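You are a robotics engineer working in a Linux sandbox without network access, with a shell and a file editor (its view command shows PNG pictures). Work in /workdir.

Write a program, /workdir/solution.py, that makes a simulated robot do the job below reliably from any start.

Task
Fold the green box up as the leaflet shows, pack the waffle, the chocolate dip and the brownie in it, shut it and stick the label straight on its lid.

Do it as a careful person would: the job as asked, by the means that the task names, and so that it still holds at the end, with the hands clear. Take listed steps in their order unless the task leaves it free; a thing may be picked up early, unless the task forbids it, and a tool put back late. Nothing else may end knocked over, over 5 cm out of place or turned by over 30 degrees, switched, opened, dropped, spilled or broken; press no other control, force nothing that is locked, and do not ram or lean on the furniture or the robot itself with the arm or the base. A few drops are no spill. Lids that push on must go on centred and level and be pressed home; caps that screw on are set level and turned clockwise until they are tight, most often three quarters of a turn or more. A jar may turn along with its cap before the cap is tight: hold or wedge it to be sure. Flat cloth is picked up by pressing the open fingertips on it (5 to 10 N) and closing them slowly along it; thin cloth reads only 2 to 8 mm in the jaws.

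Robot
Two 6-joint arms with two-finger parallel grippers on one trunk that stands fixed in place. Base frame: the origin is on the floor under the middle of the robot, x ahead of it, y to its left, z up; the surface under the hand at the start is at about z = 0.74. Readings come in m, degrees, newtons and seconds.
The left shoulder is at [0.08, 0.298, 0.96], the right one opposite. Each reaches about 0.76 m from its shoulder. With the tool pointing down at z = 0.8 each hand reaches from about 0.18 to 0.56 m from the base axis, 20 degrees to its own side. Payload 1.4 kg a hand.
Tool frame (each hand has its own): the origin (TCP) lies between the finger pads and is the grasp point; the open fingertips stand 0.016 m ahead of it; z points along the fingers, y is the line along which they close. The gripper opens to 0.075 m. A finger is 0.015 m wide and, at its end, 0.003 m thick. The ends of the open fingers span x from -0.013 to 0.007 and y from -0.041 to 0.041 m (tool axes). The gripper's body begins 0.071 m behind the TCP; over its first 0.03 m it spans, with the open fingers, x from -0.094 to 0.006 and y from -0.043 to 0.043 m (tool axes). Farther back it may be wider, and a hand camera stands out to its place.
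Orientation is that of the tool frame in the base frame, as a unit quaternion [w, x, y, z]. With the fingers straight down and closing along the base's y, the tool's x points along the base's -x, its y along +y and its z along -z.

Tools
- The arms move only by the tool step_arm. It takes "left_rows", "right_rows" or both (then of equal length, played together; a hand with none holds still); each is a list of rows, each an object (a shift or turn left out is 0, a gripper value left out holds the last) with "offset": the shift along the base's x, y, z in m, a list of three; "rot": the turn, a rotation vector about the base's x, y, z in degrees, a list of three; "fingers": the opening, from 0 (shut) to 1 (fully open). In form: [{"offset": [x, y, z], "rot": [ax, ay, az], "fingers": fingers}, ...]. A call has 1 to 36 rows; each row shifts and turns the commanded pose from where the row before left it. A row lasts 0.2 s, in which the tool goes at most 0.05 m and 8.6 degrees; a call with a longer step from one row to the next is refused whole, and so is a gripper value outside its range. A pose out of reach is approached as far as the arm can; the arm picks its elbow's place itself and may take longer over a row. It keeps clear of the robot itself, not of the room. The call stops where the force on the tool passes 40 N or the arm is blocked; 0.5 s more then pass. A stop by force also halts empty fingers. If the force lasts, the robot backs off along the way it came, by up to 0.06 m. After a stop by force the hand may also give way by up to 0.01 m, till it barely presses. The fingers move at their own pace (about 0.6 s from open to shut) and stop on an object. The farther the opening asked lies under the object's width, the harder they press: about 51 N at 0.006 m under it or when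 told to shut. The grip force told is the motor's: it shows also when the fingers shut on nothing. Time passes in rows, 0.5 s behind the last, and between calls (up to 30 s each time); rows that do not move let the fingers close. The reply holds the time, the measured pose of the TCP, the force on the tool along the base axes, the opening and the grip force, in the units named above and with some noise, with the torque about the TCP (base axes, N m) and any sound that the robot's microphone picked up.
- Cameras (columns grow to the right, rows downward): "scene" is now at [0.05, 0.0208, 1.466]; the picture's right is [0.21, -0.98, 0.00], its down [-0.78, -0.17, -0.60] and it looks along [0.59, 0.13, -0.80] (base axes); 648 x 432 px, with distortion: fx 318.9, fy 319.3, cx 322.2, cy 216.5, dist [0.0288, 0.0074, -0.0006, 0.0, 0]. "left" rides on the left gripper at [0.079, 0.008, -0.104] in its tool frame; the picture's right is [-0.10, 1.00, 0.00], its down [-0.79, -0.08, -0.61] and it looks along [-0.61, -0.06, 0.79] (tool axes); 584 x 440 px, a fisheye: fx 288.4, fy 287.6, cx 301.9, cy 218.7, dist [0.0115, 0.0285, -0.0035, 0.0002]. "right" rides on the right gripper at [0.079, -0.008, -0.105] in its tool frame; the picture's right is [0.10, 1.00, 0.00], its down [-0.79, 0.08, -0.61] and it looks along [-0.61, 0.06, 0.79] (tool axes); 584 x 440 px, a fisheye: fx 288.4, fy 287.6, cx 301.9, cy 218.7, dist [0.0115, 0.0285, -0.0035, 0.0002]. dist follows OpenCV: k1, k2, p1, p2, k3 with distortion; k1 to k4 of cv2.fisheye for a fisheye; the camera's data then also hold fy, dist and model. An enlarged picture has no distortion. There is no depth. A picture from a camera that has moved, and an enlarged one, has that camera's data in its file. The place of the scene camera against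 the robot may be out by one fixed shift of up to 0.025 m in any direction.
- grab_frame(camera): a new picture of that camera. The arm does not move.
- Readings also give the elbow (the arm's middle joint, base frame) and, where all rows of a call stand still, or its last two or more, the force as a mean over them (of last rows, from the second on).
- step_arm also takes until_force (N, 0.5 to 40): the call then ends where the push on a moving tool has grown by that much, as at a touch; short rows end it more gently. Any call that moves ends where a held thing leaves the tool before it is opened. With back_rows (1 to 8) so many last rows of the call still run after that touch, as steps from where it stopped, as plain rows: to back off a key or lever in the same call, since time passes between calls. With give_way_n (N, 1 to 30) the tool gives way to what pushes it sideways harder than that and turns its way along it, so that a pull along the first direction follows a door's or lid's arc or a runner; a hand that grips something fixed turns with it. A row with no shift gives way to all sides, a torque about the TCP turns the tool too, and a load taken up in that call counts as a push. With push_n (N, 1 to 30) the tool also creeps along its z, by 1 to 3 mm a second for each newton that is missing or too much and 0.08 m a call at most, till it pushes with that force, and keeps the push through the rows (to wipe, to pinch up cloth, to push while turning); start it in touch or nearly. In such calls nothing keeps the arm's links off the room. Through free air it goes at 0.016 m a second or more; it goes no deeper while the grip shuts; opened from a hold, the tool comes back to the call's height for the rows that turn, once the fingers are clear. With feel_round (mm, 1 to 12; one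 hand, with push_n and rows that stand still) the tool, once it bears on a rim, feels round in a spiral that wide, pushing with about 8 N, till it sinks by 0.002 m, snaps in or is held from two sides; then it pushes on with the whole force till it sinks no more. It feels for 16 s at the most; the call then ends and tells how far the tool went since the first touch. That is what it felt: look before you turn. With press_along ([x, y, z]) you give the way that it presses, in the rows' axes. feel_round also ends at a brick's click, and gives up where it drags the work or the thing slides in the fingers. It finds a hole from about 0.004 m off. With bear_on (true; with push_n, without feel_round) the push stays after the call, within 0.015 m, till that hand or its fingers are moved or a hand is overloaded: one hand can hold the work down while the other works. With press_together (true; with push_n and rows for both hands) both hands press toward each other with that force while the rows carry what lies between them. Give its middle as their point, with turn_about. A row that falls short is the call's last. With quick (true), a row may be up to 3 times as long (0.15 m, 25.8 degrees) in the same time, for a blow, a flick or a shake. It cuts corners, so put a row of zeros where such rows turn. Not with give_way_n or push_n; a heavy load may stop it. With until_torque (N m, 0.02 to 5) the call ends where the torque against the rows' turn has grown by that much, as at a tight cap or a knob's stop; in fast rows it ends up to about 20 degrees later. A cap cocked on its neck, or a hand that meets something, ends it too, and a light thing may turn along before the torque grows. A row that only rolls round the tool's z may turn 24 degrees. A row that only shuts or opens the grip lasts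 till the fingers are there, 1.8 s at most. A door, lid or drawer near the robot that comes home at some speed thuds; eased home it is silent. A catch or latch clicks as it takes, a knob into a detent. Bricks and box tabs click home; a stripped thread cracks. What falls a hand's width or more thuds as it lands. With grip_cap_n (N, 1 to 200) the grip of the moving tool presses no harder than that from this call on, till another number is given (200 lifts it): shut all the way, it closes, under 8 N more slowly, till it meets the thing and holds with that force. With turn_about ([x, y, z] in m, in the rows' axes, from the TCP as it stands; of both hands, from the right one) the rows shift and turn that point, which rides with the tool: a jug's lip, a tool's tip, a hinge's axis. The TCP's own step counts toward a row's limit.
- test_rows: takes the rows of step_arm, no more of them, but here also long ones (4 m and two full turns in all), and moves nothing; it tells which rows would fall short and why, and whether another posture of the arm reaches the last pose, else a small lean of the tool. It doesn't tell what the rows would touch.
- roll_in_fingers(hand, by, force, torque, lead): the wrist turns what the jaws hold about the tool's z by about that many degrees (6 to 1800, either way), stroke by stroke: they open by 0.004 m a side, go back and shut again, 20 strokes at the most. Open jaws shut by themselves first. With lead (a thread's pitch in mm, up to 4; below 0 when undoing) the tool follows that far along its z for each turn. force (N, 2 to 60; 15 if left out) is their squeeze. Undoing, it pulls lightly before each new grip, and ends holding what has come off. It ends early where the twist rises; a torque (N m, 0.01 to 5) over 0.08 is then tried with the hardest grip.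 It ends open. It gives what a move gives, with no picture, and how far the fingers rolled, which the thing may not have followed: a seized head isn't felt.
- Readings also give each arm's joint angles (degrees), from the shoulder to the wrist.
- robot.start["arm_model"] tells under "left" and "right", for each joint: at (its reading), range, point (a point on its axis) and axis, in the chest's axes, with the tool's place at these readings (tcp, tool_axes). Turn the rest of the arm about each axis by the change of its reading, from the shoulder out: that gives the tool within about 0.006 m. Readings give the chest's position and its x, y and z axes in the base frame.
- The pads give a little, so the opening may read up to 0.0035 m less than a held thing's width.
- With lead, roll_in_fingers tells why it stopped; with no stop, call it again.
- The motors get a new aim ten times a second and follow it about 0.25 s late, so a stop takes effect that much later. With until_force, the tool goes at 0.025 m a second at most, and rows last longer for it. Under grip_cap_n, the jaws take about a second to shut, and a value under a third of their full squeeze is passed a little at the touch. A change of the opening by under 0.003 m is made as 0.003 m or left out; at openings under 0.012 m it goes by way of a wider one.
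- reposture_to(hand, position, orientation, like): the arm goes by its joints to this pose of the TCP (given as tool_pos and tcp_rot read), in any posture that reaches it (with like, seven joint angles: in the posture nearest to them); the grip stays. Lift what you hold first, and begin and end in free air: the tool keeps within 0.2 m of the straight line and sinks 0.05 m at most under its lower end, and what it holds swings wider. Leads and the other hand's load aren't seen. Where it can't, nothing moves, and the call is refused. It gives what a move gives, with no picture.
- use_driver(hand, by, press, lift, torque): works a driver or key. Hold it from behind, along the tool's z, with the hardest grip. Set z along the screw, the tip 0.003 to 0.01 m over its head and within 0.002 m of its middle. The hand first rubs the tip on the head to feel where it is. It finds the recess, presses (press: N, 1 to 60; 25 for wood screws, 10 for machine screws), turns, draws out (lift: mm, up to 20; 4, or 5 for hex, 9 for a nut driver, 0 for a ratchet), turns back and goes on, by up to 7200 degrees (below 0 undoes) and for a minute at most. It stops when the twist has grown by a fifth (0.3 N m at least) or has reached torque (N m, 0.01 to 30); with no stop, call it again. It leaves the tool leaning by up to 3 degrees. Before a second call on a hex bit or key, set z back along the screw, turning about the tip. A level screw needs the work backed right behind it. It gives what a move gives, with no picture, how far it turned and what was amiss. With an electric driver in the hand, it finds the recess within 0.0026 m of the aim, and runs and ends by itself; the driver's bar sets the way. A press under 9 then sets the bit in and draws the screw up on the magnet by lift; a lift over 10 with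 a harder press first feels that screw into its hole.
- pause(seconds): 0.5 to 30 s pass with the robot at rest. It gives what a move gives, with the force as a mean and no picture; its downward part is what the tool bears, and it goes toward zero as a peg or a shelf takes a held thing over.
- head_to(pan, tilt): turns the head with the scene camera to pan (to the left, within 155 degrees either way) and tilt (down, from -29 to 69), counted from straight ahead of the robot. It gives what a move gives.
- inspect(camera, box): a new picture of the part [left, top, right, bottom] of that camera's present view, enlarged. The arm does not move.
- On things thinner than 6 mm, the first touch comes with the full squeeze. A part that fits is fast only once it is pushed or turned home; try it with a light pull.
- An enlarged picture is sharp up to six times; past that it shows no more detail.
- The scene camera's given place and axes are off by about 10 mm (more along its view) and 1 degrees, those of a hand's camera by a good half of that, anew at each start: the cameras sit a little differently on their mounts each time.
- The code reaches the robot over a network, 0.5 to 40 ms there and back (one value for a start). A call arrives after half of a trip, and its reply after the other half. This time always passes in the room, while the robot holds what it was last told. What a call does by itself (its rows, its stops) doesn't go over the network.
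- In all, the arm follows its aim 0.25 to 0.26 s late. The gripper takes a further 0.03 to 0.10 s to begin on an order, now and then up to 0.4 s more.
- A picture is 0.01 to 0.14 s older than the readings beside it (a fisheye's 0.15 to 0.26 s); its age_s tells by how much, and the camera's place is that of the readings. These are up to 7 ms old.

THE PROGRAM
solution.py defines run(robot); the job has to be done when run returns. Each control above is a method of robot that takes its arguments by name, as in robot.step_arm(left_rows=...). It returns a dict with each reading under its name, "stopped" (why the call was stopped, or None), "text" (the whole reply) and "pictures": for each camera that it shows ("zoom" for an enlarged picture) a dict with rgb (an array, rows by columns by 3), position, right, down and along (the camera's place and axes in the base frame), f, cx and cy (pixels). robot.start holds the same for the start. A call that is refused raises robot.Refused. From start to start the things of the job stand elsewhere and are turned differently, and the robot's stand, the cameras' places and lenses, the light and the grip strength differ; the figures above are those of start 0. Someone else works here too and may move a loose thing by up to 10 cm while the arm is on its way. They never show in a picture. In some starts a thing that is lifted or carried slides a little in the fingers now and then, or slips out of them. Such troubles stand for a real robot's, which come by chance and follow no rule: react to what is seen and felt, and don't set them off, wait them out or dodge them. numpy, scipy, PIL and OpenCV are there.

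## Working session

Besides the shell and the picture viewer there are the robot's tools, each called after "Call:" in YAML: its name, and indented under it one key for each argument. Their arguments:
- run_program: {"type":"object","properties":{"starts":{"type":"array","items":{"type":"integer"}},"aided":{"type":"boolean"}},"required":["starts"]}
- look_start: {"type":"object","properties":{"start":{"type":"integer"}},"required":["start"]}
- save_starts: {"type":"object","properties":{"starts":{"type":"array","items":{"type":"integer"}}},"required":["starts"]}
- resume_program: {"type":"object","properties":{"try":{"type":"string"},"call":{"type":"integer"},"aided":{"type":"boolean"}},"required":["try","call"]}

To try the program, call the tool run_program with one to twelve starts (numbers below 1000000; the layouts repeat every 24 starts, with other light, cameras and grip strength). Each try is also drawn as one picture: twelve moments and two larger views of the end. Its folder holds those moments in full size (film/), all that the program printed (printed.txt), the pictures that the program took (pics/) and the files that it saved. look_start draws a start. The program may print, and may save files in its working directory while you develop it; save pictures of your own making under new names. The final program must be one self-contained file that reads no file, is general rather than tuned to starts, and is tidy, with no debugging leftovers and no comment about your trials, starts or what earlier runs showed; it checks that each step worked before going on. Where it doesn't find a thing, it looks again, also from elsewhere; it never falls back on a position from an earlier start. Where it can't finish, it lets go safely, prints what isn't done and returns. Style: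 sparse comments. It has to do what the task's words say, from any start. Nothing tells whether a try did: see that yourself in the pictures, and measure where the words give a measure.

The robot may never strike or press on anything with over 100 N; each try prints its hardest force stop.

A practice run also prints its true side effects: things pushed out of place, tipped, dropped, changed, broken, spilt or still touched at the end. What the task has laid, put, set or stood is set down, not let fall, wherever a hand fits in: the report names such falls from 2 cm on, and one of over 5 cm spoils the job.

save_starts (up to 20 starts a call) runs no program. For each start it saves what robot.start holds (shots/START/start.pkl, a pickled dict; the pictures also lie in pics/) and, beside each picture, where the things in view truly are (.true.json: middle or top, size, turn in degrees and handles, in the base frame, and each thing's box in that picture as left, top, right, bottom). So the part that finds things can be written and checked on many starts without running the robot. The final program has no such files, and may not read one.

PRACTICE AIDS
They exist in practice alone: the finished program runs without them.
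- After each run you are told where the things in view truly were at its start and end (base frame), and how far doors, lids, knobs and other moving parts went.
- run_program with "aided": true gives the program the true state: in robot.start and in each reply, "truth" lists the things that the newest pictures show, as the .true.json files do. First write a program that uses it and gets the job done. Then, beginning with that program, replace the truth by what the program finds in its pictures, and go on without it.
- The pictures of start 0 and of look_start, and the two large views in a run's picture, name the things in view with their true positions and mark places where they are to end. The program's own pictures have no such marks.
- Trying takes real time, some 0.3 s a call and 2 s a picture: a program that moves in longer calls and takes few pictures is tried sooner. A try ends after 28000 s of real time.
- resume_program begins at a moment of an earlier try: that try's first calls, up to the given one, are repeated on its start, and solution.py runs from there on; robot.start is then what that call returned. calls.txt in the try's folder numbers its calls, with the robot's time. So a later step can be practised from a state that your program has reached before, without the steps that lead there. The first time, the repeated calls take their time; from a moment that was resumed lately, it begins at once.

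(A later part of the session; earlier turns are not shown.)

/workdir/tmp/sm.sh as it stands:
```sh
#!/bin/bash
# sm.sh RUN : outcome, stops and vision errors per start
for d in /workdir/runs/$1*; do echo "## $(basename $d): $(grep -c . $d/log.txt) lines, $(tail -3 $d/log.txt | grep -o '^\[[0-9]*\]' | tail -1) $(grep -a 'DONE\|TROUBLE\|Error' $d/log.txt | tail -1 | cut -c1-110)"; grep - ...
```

```bash
cd /workdir && ls runs | tail -15 && tmp/sm.sh 087 160 6 | head -120
```

```text
086_start85
086_start86
086_start87
087_start104
087_start107
087_start88
087_start89
087_start90
087_start91
087_start92
087_start93
087_start94
087_start95
087_start96
087_start99
## 087_start104: 224 lines, [755] [754] DONE
[249] look bearR [423, 35] -88  F=82 feL=96/92 beL=96 oL=31 tL=31/24 feR=-45 beR=108/96!  1262/54 
[258] look fearR [423, 35] -88  F=75 feL=96/92 beL=96 oL=32 tL=31/24 feR=94/90 beR=107/96!  1282/55 
[271] look outerR topR [423, 36] -88  F=75 feL=97/92 beL=96 oL=31 tL=31/24 feR=92 beR=107/96! oR=35/35 tR=24  1255/72 
[281] look front,fearL,fearR [423, 36] -88  F=86/87 feL=96/92 beL=96 oL=31 tL=31/24 feR=92/90 beR=107/96! oR=35 tR=24  1213/65 
[291] look  [425, 36] -88  F=86 feL=94 beL=96 oL=33 tL=30/24 feR=94/90 beR=107/96! oR=35 tR=24  1260/32 
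[314] look back [427, 37] -86  F=87 B=93/92 feL=96/92 beL=96/106! oL=35 tL=30/24 feR=92 beR=106/95! oR=35 tR=23  1316/112 
## 087_start107: 203 lines, [709] [708] TROUBLE the lid is not shut ['experiment', 'shut_lid']
[295] look back [430, 44] -85  F=87 B=74/74 feL=95/91 beL=96/106! oL=32 tL=30 feR=92 beR=98 oR=32 tR=26  1224/78 
[298] look back [429, 43] -86  F=87 B=93/92 feL=94 beL=96/107! oL=31 tL=30 feR=95 beR=98/95 oR=32 tR=27  1155/70 
[300] look back [429, 43] -86  F=87 B=87/86 feL=94 beL=96/109! oL=32 tL=32/28 feR=94 beR=100/95 oR=33 tR=27  1341/122 
## 087_start88: 300 lines, [854] [853] DONE
[83] STOPPED row 7 (left hand): the force on the tool passed its limit at 40 N (the readings are from after the stop); the commanded pose is now the measured on
[83] trying row 7 (left hand): the force on the tool passed its limit at 40 N (the readings are from after the stop); the commanded pose is now the measured one
[103] STOPPED row 7 (left hand): the force on the tool passed its limit at 40 N (the readings are from after the stop); the commanded pose is now the measured o
[103] trying row 7 (left hand): the force on the tool passed its limit at 40 N (the readings are from after the stop); the commanded pose is now the measured on
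[295] look bearR [434, 65] -91  F=83 feL=92 beL=96 oL=33 tL=31/27 feR=-47/-44 beR=109/95!  1258/97 
[303] look fearR [434, 65] -91  F=77 feL=92 beL=96 oL=33 tL=31/27 feR=95/90 beR=111/95!  1261/101 
## 087_start89: 223 lines, [752] [751] DONE
[248] look bearR [427, 44] -91  F=83 feL=94 beL=97 oL=33 tL=32 feR=-46 beR=105/94!  1273/74 
[257] look fearR [427, 44] -91  F=76 feL=94 beL=97 oL=33 tL=32 feR=95/91 beR=105/94!  1250/117 
[272] look outerR topR [427, 45] -91  F=76 feL=94 beL=97 oL=33 tL=32 feR=94/91 beR=105/94! tR=23  1272/102 
[283] look outerR topR [427, 45] -91  F=76 feL=94 beL=97 oL=33 tL=32 feR=95/91 beR=105/94! oR=33/32 tR=31  1251/83 
[459] STOPPED row 6 (left hand): the held thing left the tool; the commanded pose is now the measured one
[464] trying the food has slipped out or met something
## 087_start90: 265 lines, [837] [836] DONE
[231] STOPPED row 6 (right hand): the force on the tool passed its limit at 40 N (the readings are from after the stop); the commanded pose is now the measured 
[232] trying row 6 (right hand): the force on the tool passed its limit at 40 N (the readings are from after the stop); the commanded pose is now the measured o
[239] look front,fearL,fearR [464, 27] -97  F=62/60 feL=12/11 beL=101/92!  1324/80 
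[324] look bearR [429, 43] -91  F=81 feL=92 beL=93 oL=26/32 tL=32/25 feR=-46 beR=111/97!  1277/102 
[333] look fearR [429, 43] -91  F=74 feL=91 beL=93 oL=28/32 tL=33/25 feR=97/90 beR=111/97!  1243/145 
[346] look outerR topR [429, 43] -91  F=74 feL=92 beL=93 oL=28/32 tL=33/25 feR=97/90 beR=111/97! tR=3  1236/149 
## 087_start91: 181 lines, [637] [632] TROUBLE the box can't be made out ['experiment', 'fold_wings', 'until', 'look']
[235] look bearR [425, 41] -91  F=82 feL=95/92 beL=97 oL=31 tL=30 feR=-46 beR=110/96!  1227/86 
[244] look fearR [425, 41] -91  F=76 feL=95/92 beL=97 oL=31 tL=30 feR=95/91 beR=110/96!  1222/126 
[257] look outerR topR [425, 41] -91  F=76 feL=95/92 beL=97 oL=32 tL=30 feR=94/91 beR=110/96! tR=22  1216/129 
[267] look outerR topR [425, 42] -91  F=76 feL=96/92 beL=97 oL=31 tL=30 feR=94 beR=110/96! oR=36/34 tR=27  1191/120 
[277] look front,fearL,fearR [425, 42] -91  F=86/86 feL=96/92 beL=97 oL=31 tL=30 feR=93/91 beR=108/96! oR=36 tR=27  1151/119 
[287] look  [425, 40] -91 ERR[0, -2, 0] F=87 feL=93 beL=97 oL=33 tL=29 feR=96/91 beR=108/96! oR=36 tR=27/23  1222/45 
## 087_start92: 178 lines, [586] [571] TROUBLE the arms can't follow a path ['experiment', 'fold_wings', 'until', 'hold_side', 'play', 'send', 
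[219] look bearR [421, 43] -91  F=82 feL=94 beL=97 oL=31 tL=32/25 feR=-46 beR=111/96!  1305/106 
[228] look fearR [421, 43] -91  F=75 feL=94 beL=97 oL=31 tL=32/25 feR=94/91 beR=110/96!  1269/141 
[241] look outerR topR [421, 43] -91  F=75 feL=94 beL=97 oL=31 tL=32/25 feR=95/91 beR=111/96! tR=3  1265/146 
[254] look outerR topR [421, 43] -91  F=75 feL=95/92 beL=97 oL=31 tL=32/25 feR=94 beR=109/96! oR=32/32 tR=31  1236/147 
[262] look front,fearL,fearR [421, 43] -91  F=85/86 feL=94/92 beL=97 oL=31 tL=32/25 feR=94/91 beR=106/96! oR=32 tR=32  1239/131 
[271] look  [423, 44] -91  F=85 feL=94 beL=97 oL=32 tL=30/25 feR=94 beR=106/96! oR=37/32 tR=32/26  1295/136 
## 087_start93: 207 lines, [721] [720] TROUBLE the lid is not shut ['experiment', 'shut_lid']
[172] STOPPED row 6 (right hand): the force on the tool passed its limit at 40 N (the readings are from after the stop); the commanded pose is now the measured 
[173] trying row 6 (right hand): the force on the tool passed its limit at 40 N (the readings are from after the stop); the commanded pose is now the measured o
[271] look bearR [427, 53] -86  F=80 feL=92 beL=94 oL=20/24 tL=34/28 feR=-39 beR=106/95!  1306/105 
[281] look fearR [426, 53] -85  F=75 feL=92 beL=94 oL=21 tL=33/28 feR=95/90 beR=106/95!  1273/112 
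[294] look outerR topR [427, 53] -85 ERR[1, -3, 0] F=75 feL=91 beL=94 oL=21 tL=32/28 feR=96/90 beR=107/95! tR=22  1248/136 
[304] look outerR topR [427, 52] -85 ERR[1, -3, 0] F=75 feL=91 beL=94 oL=21 tL=33/28 feR=96/90 beR=106/95! oR=29/30 tR=34  1244/126 
## 087_start94: 224 lines, [709] [708] DONE
[222] look bearR [426, 41] -90  F=83 feL=93 beL=97 oL=32 tL=27 feR=-46 beR=105/94!  1244/83 
[231] look fearR [426, 41] -90  F=77 feL=92 beL=97 oL=32 tL=27 feR=96/91 beR=105/94!  1221/114 
[244] look outerR topR [426, 42] -90  F=77 feL=93 beL=97 oL=33 tL=27 feR=95/91 beR=105/94! oR=2/-0 tR=15  1240/111 
[254] look outerR topR [427, 43] -90  F=77 feL=94 beL=97 oL=31 tL=27 feR=94 beR=104/94! oR=34/32 tR=27  1219/96 
[292] look back [425, 43] -88  F=88 B=92/92 feL=95/92 beL=97/108! oL=34 tL=27 feR=93 beR=101/94 oR=33 tR=26  1300/112 
[294] look back [426, 43] -89  F=88 B=89/88 lid=-3 feL=95/92 beL=94/110! oL=34 tL=27 feR=93 beR=101/94 oR=32 tR=28  1391/144 
## 087_start95: 277 lines, [906] [905] DONE
[333] STOPPED row 6 (right hand): the force on the tool passed its limit at 40 N (the readings are from after the stop); the commanded pose is now the measured 
[334] trying row 6 (right hand): the force on the tool passed its limit at 40 N (the readings are from after the stop); the commanded pose is now the measured o
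[341] look front,fearL,fearR [432, 63] -94  F=68/68 feL=11 beL=97 feR=10/0!  1450/188 
[515] look outerL topL [433, 70] -91  F=89 B=88 feL=93/82! beL=97 oL=30/29 tL=29/26  1581/114 
[536] STOPPED row 4 (left hand): the held thing left the tool; the commanded pose is now the measured one
[626] STOPPED row 6 (left hand): the held thing left the tool; the commanded pose is now the measured one
## 087_start96: 209 lines, [699] [698] DONE
[307] look back [428, 85] -88  F=87 B=93/92 feL=95/91 beL=97/108! oL=33 tL=31/25 feR=95 beR=99 oR=36 tR=27  1277/99 
[309] look back [428, 85] -88  F=87 B=91/89 feL=94/91 beL=97/108! oL=34 tL=31/25 feR=96 beR=99 oR=35 tR=28  1393/86 
[311] look back [431, 87] -89  F=87 B=89/88 lid=-3 feL=94/91 beL=97/110! oL=33 tL=31/25 feR=96 beR=99 oR=35 tR=29  1356/96 
[320] STOPPED row 10 (left hand): the arm was blocked (arm near the other arm); the commanded pose is now the measured one
[320] trying row 10 (left hand): the arm was blocked (arm near the other arm); the commanded pose is now the measured one
[327] look outerR topR innerR [422, 97] -96  F=86 B=88 feL=97/91 beL=91/109! oL=32 tL=31/25 feR=97 beR=96/90 oR=51 tR=50 iR=33  1073/61 
## 087_start99: 108 lines, [226] [225] TROUBLE the flat box can't be brought to a place for folding ['experiment', 'arrange']
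```

```bash
cd /workdir && wc -l src/*.py
```

```text
   147 src/00_head.py
   180 src/10_model.py
   376 src/20_arm.py
   129 src/30_calib.py
   183 src/35_see.py
   114 src/36_things.py
   188 src/50_job.py
   142 src/52_watch.py
    55 src/55_slide.py
   174 src/56_food.py
    84 src/57_layout.py
   363 src/60_fold.py
   129 src/70_lid.py
   142 src/75_label.py
   219 src/80_main.py
     2 src/90_run.py
  2627 total
```

```bash
cd /workdir && cat src/70_lid.py src/80_main.py
```

```text
# ---------------------------------------------------------------- shutting the lid

CLASP = 0.034


class Shutter(Folder):
    def hold_side(self, arm, v=-22, z=45):
        if arm.load.any():
            return
        self.approach(arm, self.at((arm.side * 99.5, v, z), (0, tan(42), -1)), 0.42, clear=0.1)
        self.grip(arm, 0.0, grip_cap_n=35)
        self.play({arm: [arm.T] * 4}, loads={arm: [0, 0, -16]})
        if not self.sight([]):
            # Jaws that stand askew lift the box's other side.
            self.go({arm: [hinge(apply(self.B, mm(arm.side * 103, 0, 0)), self.B[:3, 1], np.radians(-5 * arm.side)) @ arm.goal] * 3})
            self.look()

    def swing_wing(self, arm):
        """Pinches a wing and turns it about its crease, which puts no load on the lid's hinge."""
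        s, name = arm.side, "wing" + "LR"[arm.side > 0]

        def pinch(w):
            return self.on_panel(name, {**self.angles, name: w}, (s * 121, 196, -0.8), (-s * tan(55), -1, 0), (s, 0, 0))

        first = self.angles[name]
        self.approach(arm, pinch(first) @ pose(mm(0, 0, -50)), 0.45, clear=0.19, tolerance=None)
        self.go({arm: pinch(first)}, step=0.012, tolerance=0.002)
        self.grip(arm, 0.0, grip_cap_n=35)
        self.trace("pinched", arm)
        self.go({arm: [pinch(w) for w in np.linspace(first, 105, 8)[1:]]}, turn=5)
        self.trace("swung", arm)
        self.go({arm: [pinch(w) for w in (90, 75, 60)]})
        self.grip(arm, 0.45, grip_cap_n=200)
        self.go({arm: arm.goal @ pose(mm(0, 0, -55))})

    def squeeze_wing(self, arm):
        """One finger pushes the wing past square; the jaws then press it flat on the lid."""
        s, holder, width = arm.side, self.other(arm), 0.068
        hold = holder.load.copy()
        lid = dict(self.angles)

        def jaws(u, ahead=-4):
            return self.on_panel("lid", lid, (s * u, 196, ahead), (-s * tan(55), -1, 0), (s, 0, 0))

        self.approach(arm, jaws(150), width / OPEN, clear=0.19, tolerance=0.002)
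        for u, ahead, narrower, inward, back in ((105, -4, 0.068, 1.5, 0), (68, -4 - min(2 * self.attempt, 6), 0.06, 2, 3), (66, 3, 0.032, 0.5, 1)):
            path, push = through(arm.goal, [jaws(u, ahead)], 0.008 if u > 66 else 0.002), self.force(-s * inward, back, 0)
            self.play({arm: path}, np.linspace(width, narrower, len(path) + 1)[1:] / OPEN, {arm: push, holder: hold - 0.5 * push}, grip_cap_n=20)
            width = narrower
            if u == 68: self.trace("past", arm)
        self.play({arm: [jaws(66, 4)] * 3}, 0.012 / OPEN, {arm: np.zeros(3), holder: hold})
        self.grip(arm, 0.012 / OPEN)
        self.trace("squeezed", arm)
        self.grip(arm, 1.0, grip_cap_n=200)
        self.go({arm: [jaws(66, 32), jaws(150, 32)]}, step=0.012)

    def swing_tuck(self, arm):
        def pinch(w):
            return self.on_panel("tuck", {**self.angles, "tuck": w}, (arm.side * 50, 286, -0.8), (-arm.side * tan(50), -1, 0), (arm.side, 0, 0))

        first = self.angles["tuck"]
        self.approach(arm, pinch(first) @ pose(mm(0, 0, -55)), 0.45, clear=0.2, tolerance=None)
        self.go({arm: pinch(first)}, step=0.012, tolerance=0.002)
        self.grip(arm, 0.0, grip_cap_n=35)
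        self.trace("pinched", arm)
        self.go({arm: [pinch(w) for w in np.linspace(first, 83, 8)[1:]]}, turn=5, loads={arm: self.force(0, 1, -2)})
        self.bear({arm: self.force(0, -0.5, -3)}, 2)
        self.trace("swung", arm)

    def astride(self, arm, lid, depth, roll, width, off=0):
        """Jaws across the lid's end, the rear fingertip on the lid; roll tips the hand back from the lid's plane."""
        s = arm.side
        hand = rx(-roll) @ np.array([[-s * tan(35), -1, 0], [s, 0, 0]]).T
        T = self.on_panel("lid", {**self.angles, "lid": lid}, (s * 20, 249.1 - depth, -CARD * 1000 - off), *hand.T)
        return T @ pose([0, width / 2 * np.sign(T[:3, 1] @ self.force(0, -1, -0.5)), 0])

    def clasp_lid(self, arm):
        """Takes the bent tuck flap over from the other hand, pushes it down and squeezes it toward the lid."""
        other, width = self.other(arm), 0.062
        lid = np.degrees((61.6 - 37 - 1000 * apply(inv(self.B) @ other.T, TIP)[1]) / 119.4) + 1.57 * (90 - self.angles["back"])
        lid = min(lid, self.angles["lid"] + 2)

        def clasp(depth, width, off):
            path = line(arm.goal, self.astride(arm, lid, depth, 0, width, off), 0.004)
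            self.play({arm: path + path[-1:]}, width / OPEN)
            self.insist(arm, 0.005, 16)
            self.trace("clasped %s" % np.round(self.B[:3, :3].T @ arm.load, 1), arm)
            return arm.lag[2] > -0.01

        self.approach(arm, self.astride(arm, lid, -15, 0, width, 16), width / OPEN, clear=0.25, tolerance=0.002)
        self.go({arm: self.astride(arm, lid, -2, 0, width, 16)}, step=0.004)
        self.bear({arm: [0, 0, -4], other: np.zeros(3)}, 3)
        self.grip(other, 0.22, grip_cap_n=200)
        self.go({other: [shifted(other.goal, self.force(other.side * u, v, z) / 1000) for u, v, z in ((20, -18, 0), (35, -35, 5), (80, -35, 30))]})
        self.trace("handed", arm)
        for _ in range(3):
            if clasp(9, width, 16) and clasp(19, 0.055, 9):
                break
            # The rear finger stands on the lid's edge.
            lid -= 4
            self.go({arm: [self.astride(arm, lid + k, -6, 0, width, 16) for k in (4, 0, 0)]}, step=0.005, loads={arm: [0, 0, -3]})
        if not (arm.lag[2] > -0.01 and clasp(22, 0.044, 2) and clasp(24, CLASP, 0)):
            raise Stopped("the jaws have not got over the tuck flap")

    def lower_lid(self, arm):
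        """Swings the clasped lid down, then rolls the hand over the rear fingertip so that the flap opens inside the box."""
        width = CLASP
        for lid, newtons in ((15, 6), (30, 4.5), (45, 2.5), (64, 1)):
            self.go({arm: self.astride(arm, lid, 24, 0, width)}, turn=4, loads={arm: [0, 0, -newtons]})
            self.trace("lid %d" % lid, arm)
            if np.linalg.norm(arm.lag) > 0.035:
                raise Stopped("the lid is caught")
        for lid, roll, wider, newtons in ((69, 20, 0.04, 3), (72, 42, 0.046, 4), (77, 70, 0.05, 5), (88, 88, 0.04, 7)):
            path = line(arm.goal, self.astride(arm, lid, 22, roll, wider), 0.005, 4)
            self.play({arm: path}, np.linspace(width, wider, len(path) + 1)[1:] / OPEN, {arm: [0, 0, -newtons]})
            width = wider
            self.trace("roll %d" % lid, arm)
        self.let_go(arm, 0.06)

    def press_lid(self, arm):
        def tip(lid):
            return self.at(self.spot("lid", (arm.side * 30, 228, -1.6), lid=lid, back=90), (-arm.side * 0.3, 0.15, -1))

        first = min(self.angles["lid"], 88)
        self.approach(arm, raised(tip(first), 0.008), 0.0, clear=0.16, tolerance=0.002)
        self.go({arm: [tip(lid) for lid in np.linspace(first, 91, 4)]}, step=0.005, loads={arm: [0, 0, -2]})
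        self.bear({arm: [0, 0, -12]})
        self.trace("pressed", arm)
        self.let_go(arm, 0.06)
# ---------------------------------------------------------------- the whole job

class Job(Labeller):
    def until(self, step, arm, crease, low, high=360, tries=10, hold=None):
        """Repeats a step, with the other hand holding the box, till this crease is seen between these angles."""
        for self.attempt in range(tries):
            if low < self.angles[crease] < high:
                return
            (hold or self.hold)(self.other(arm))
            self.trying(step, arm)
            self.park([arm])
            self.look(crease)
        if not low < self.angles[crease] < high:
            raise Trouble("the box's %s panel stays at %.0f degrees" % (crease, self.angles[crease]))

    def fold_left(self):
        L, R = self.arms
        self.until(self.crease_back_ear, L, "bearL", 83)
        self.until(self.lift_front_ear, L, "fearL", 12)
        self.until(self.lift_front_wall, L, "front", 15, tries=2)
        self.until(self.flatten_front_ear, L, "fearL", -90, 15)
        self.mark("wall20")
        self.until(self.overbend_front_wall, L, "front", 83)
        self.until(self.crease_front_ear, L, "fearL", 84)
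        self.until(self.lift_side, L, "outerL", 22)
        self.let_go(R)
        self.park([R])

    def fold_right(self):
        R = self.right
        self.until(self.crease_back_ear, R, "bearR", 83)
        self.until(self.crease_front_ear, R, "fearR", 84)
        self.until(self.lift_side, R, "outerR", 22)
        with suppress(Trouble):
            self.until(self.right_front_wall, R, "front", 84.5, 90.5, tries=4)

    def lock_side(self, arm):
        """Rolls a side in till both of its tabs are heard to click."""
        c, holder = "LR"[arm.side > 0], self.other(arm)
        for _ in range(5):
            if arm is self.left:
                self.hold_side(holder, 14, 24)
            done = self.trying(self.roll_side, arm)
            if done:
                self.release(arm, 0.022 if self.clicks >= 2 else 0.04)
            self.park([arm])
            if done and self.clicks >= 2:
                return self.note_locked(c)
            if arm is self.left:
                self.release(holder)
                self.park([holder])
            self.look("outer%s top%s inner%s" % (c, c, c))
        raise Trouble("the %s side is not locked" % arm.hand)

    def note_locked(self, c):
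        self.locked |= {name + c for name in ("outer", "top", "inner", "fear", "bear")}
        if {"outerL", "outerR"} <= self.locked:
            self.locked |= {"front", "back"}
        self.angles.update(dict.fromkeys(self.locked, 90.0), rocked=False)

    def lock_sides(self):
        L, R = self.arms
        self.let_go(L)
        self.park([L])
        for _ in range(4):
            self.hold(R, (-8, 3, 0), (-0.7, 0.6, -1))
            gripping = self.trying(self.raise_back_wall, L)
            self.release(R, 0, 0.12)
            self.park([R])
            self.look("back")
            if gripping and self.trying(self.trim_back_wall, L) and self.angles["back"] > 83:
                break
            self.release(L, back=0.07)
            self.park([L])
            self.look("back", "bearL")
        else:
            raise Trouble("the back wall is not up")
        self.mark("free")
        self.lock_side(R)
        self.release(L, 0.017, 0.07)
        self.park([L])
        self.look("outerL")
        self.mark("right")
        self.lock_side(L)
        self.release(R)
        self.park([R])
        self.look()

    def turn_for_packing(self):
        self.hold_side(self.left)
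        self.turn_box(self.left, self.packing_place)
        self.release(self.left)
        self.park()
        self.look()

    def pack_food(self):
        for name in FOOD:
            filled = self.filled()
            for tries in range(11):
                self.survey()
                if name not in self.food:
                    break
                if tries == 10:
                    raise Trouble("the %s is not in the box" % name)
                if gap(self.B, self.packing_place) @ np.array([1, 0.002]) > 0.04:
                    self.turn_for_packing()
                if self.packing(name, self.food[name]):
                    self.trying(self.pack, name)
                else:
                    self.trying(self.move_aside, name, apply(self.B, patch(mm(260, 200), 0.03)))
                self.park([self.left])
            self.packed.add(name)
            if self.filled() < filled + 0.0003:
                print("The %s is no longer outside the box, but doesn't show in it." % name)

    def fold_wing(self, arm):
        if self.angles["wing" + "LR"[arm.side > 0]] < 40:
            self.swing_wing(arm)
            self.park([arm])
            self.look("wing" + "LR"[arm.side > 0])
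        self.squeeze_wing(arm)

    def fold_wings(self):
        L, R = self.arms
        self.hold_side(L)
        self.turn_box(L, self.last_place)
        self.bear({L: [0, 0, -16]})
        self.look()
        self.until(self.fold_wing, R, "wingR", 87, hold=self.hold_side)
        self.release(L)
        self.park([L])
        self.look()
        self.until(self.fold_wing, L, "wingL", 87, hold=self.hold_side)

    def shut_lid(self):
        L, R = self.arms
        for _ in range(3):
            self.hold_side(R)
            if self.trying(self.swing_tuck, L):
                self.release(R)
                if self.trying(self.clasp_lid, R):
                    break
                self.park([R])
                self.release(L, back=0.04)
            self.park([L])
            self.look("lid")
        else:
            raise Trouble("the tuck flap is not folded in")
        self.park([L])
        self.mark("clasped")
        self.trying(self.lower_lid, R)
        self.park([R])
        self.look("lid")
        for _ in range(3 * (self.angles["lid"] > 55)):
            self.trying(self.press_lid, R)
            self.park([R])
            self.look("lid")
            if self.angles["lid"] > 88:
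                return
        raise Trouble("the lid is not shut")

    def plans_for_label(self):
        """Turns the shut box a little first if one pinch can't well serve both at the feeder and on its lid."""
        def rating(B):
            return max((plan[0] for plan in self.label_plans(B)), default=-500)

        for _ in range(2):
            self.survey()
            now = rating(self.B)
            if now > -5:
                break
            then, arm = max(((rating(self.B @ pose(mm(0, 12, 0), rz(12 * arm.side))), arm) for arm in self.arms), key=lambda r: r[0])
            if then < now + 10:
                break
            self.trying(self.nudge, arm)
            self.park()
            self.look()
        return self.label_plans(self.B)

    def stick_label(self):
        self.park()
        for self.attempt in range(6):
            plans = self.plans_for_label()
            if not plans:
                raise Trouble("the label is out of reach")
            _, arm, take, lay, pins = plans[self.attempt // 2 % len(plans)]
            note("label plan", arm.hand, take, lay, len(plans))
            if self.trying(self.peel_label, arm, take):
                self.trying(self.lay_label, arm, lay, pins)
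            self.park()
            self.look()
            if self.label_on_lid():
                self.trying(self.rub_label, self.right)
                self.park()
                return
        raise Trouble("the label is not on the lid")

    def give_up(self):
        """Lets go of everything and takes both hands out of the way."""
        for arm in self.arms:
            with suppress(Trouble, self.robot.Refused):
                if gap(arm.goal, self.rest_pose(arm))[0] > 0.03:
                    self.release(arm, 0.02, 0.06)
                    self.park([arm])

    def work(self):
        tasks = {"fold the box": (self.get_bearings, self.survey, self.choose_place, self.arrange, self.fold_left, self.fold_right, self.lock_sides),
                 "pack the food": (self.turn_for_packing, self.pack_food),
                 "shut the box": (self.fold_wings, self.shut_lid),
                 "stick the label on": (self.stick_label,)}
        for k, steps in enumerate(tasks.values()):
            try:
                for step in steps:
                    step()
            except (Trouble, self.robot.Refused) as trouble:
                self.give_up()
                print("Not done: %s (%s)." % (", ".join(list(tasks)[k:]), trouble))
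                return
        print("The box is packed, shut and labelled.")
```

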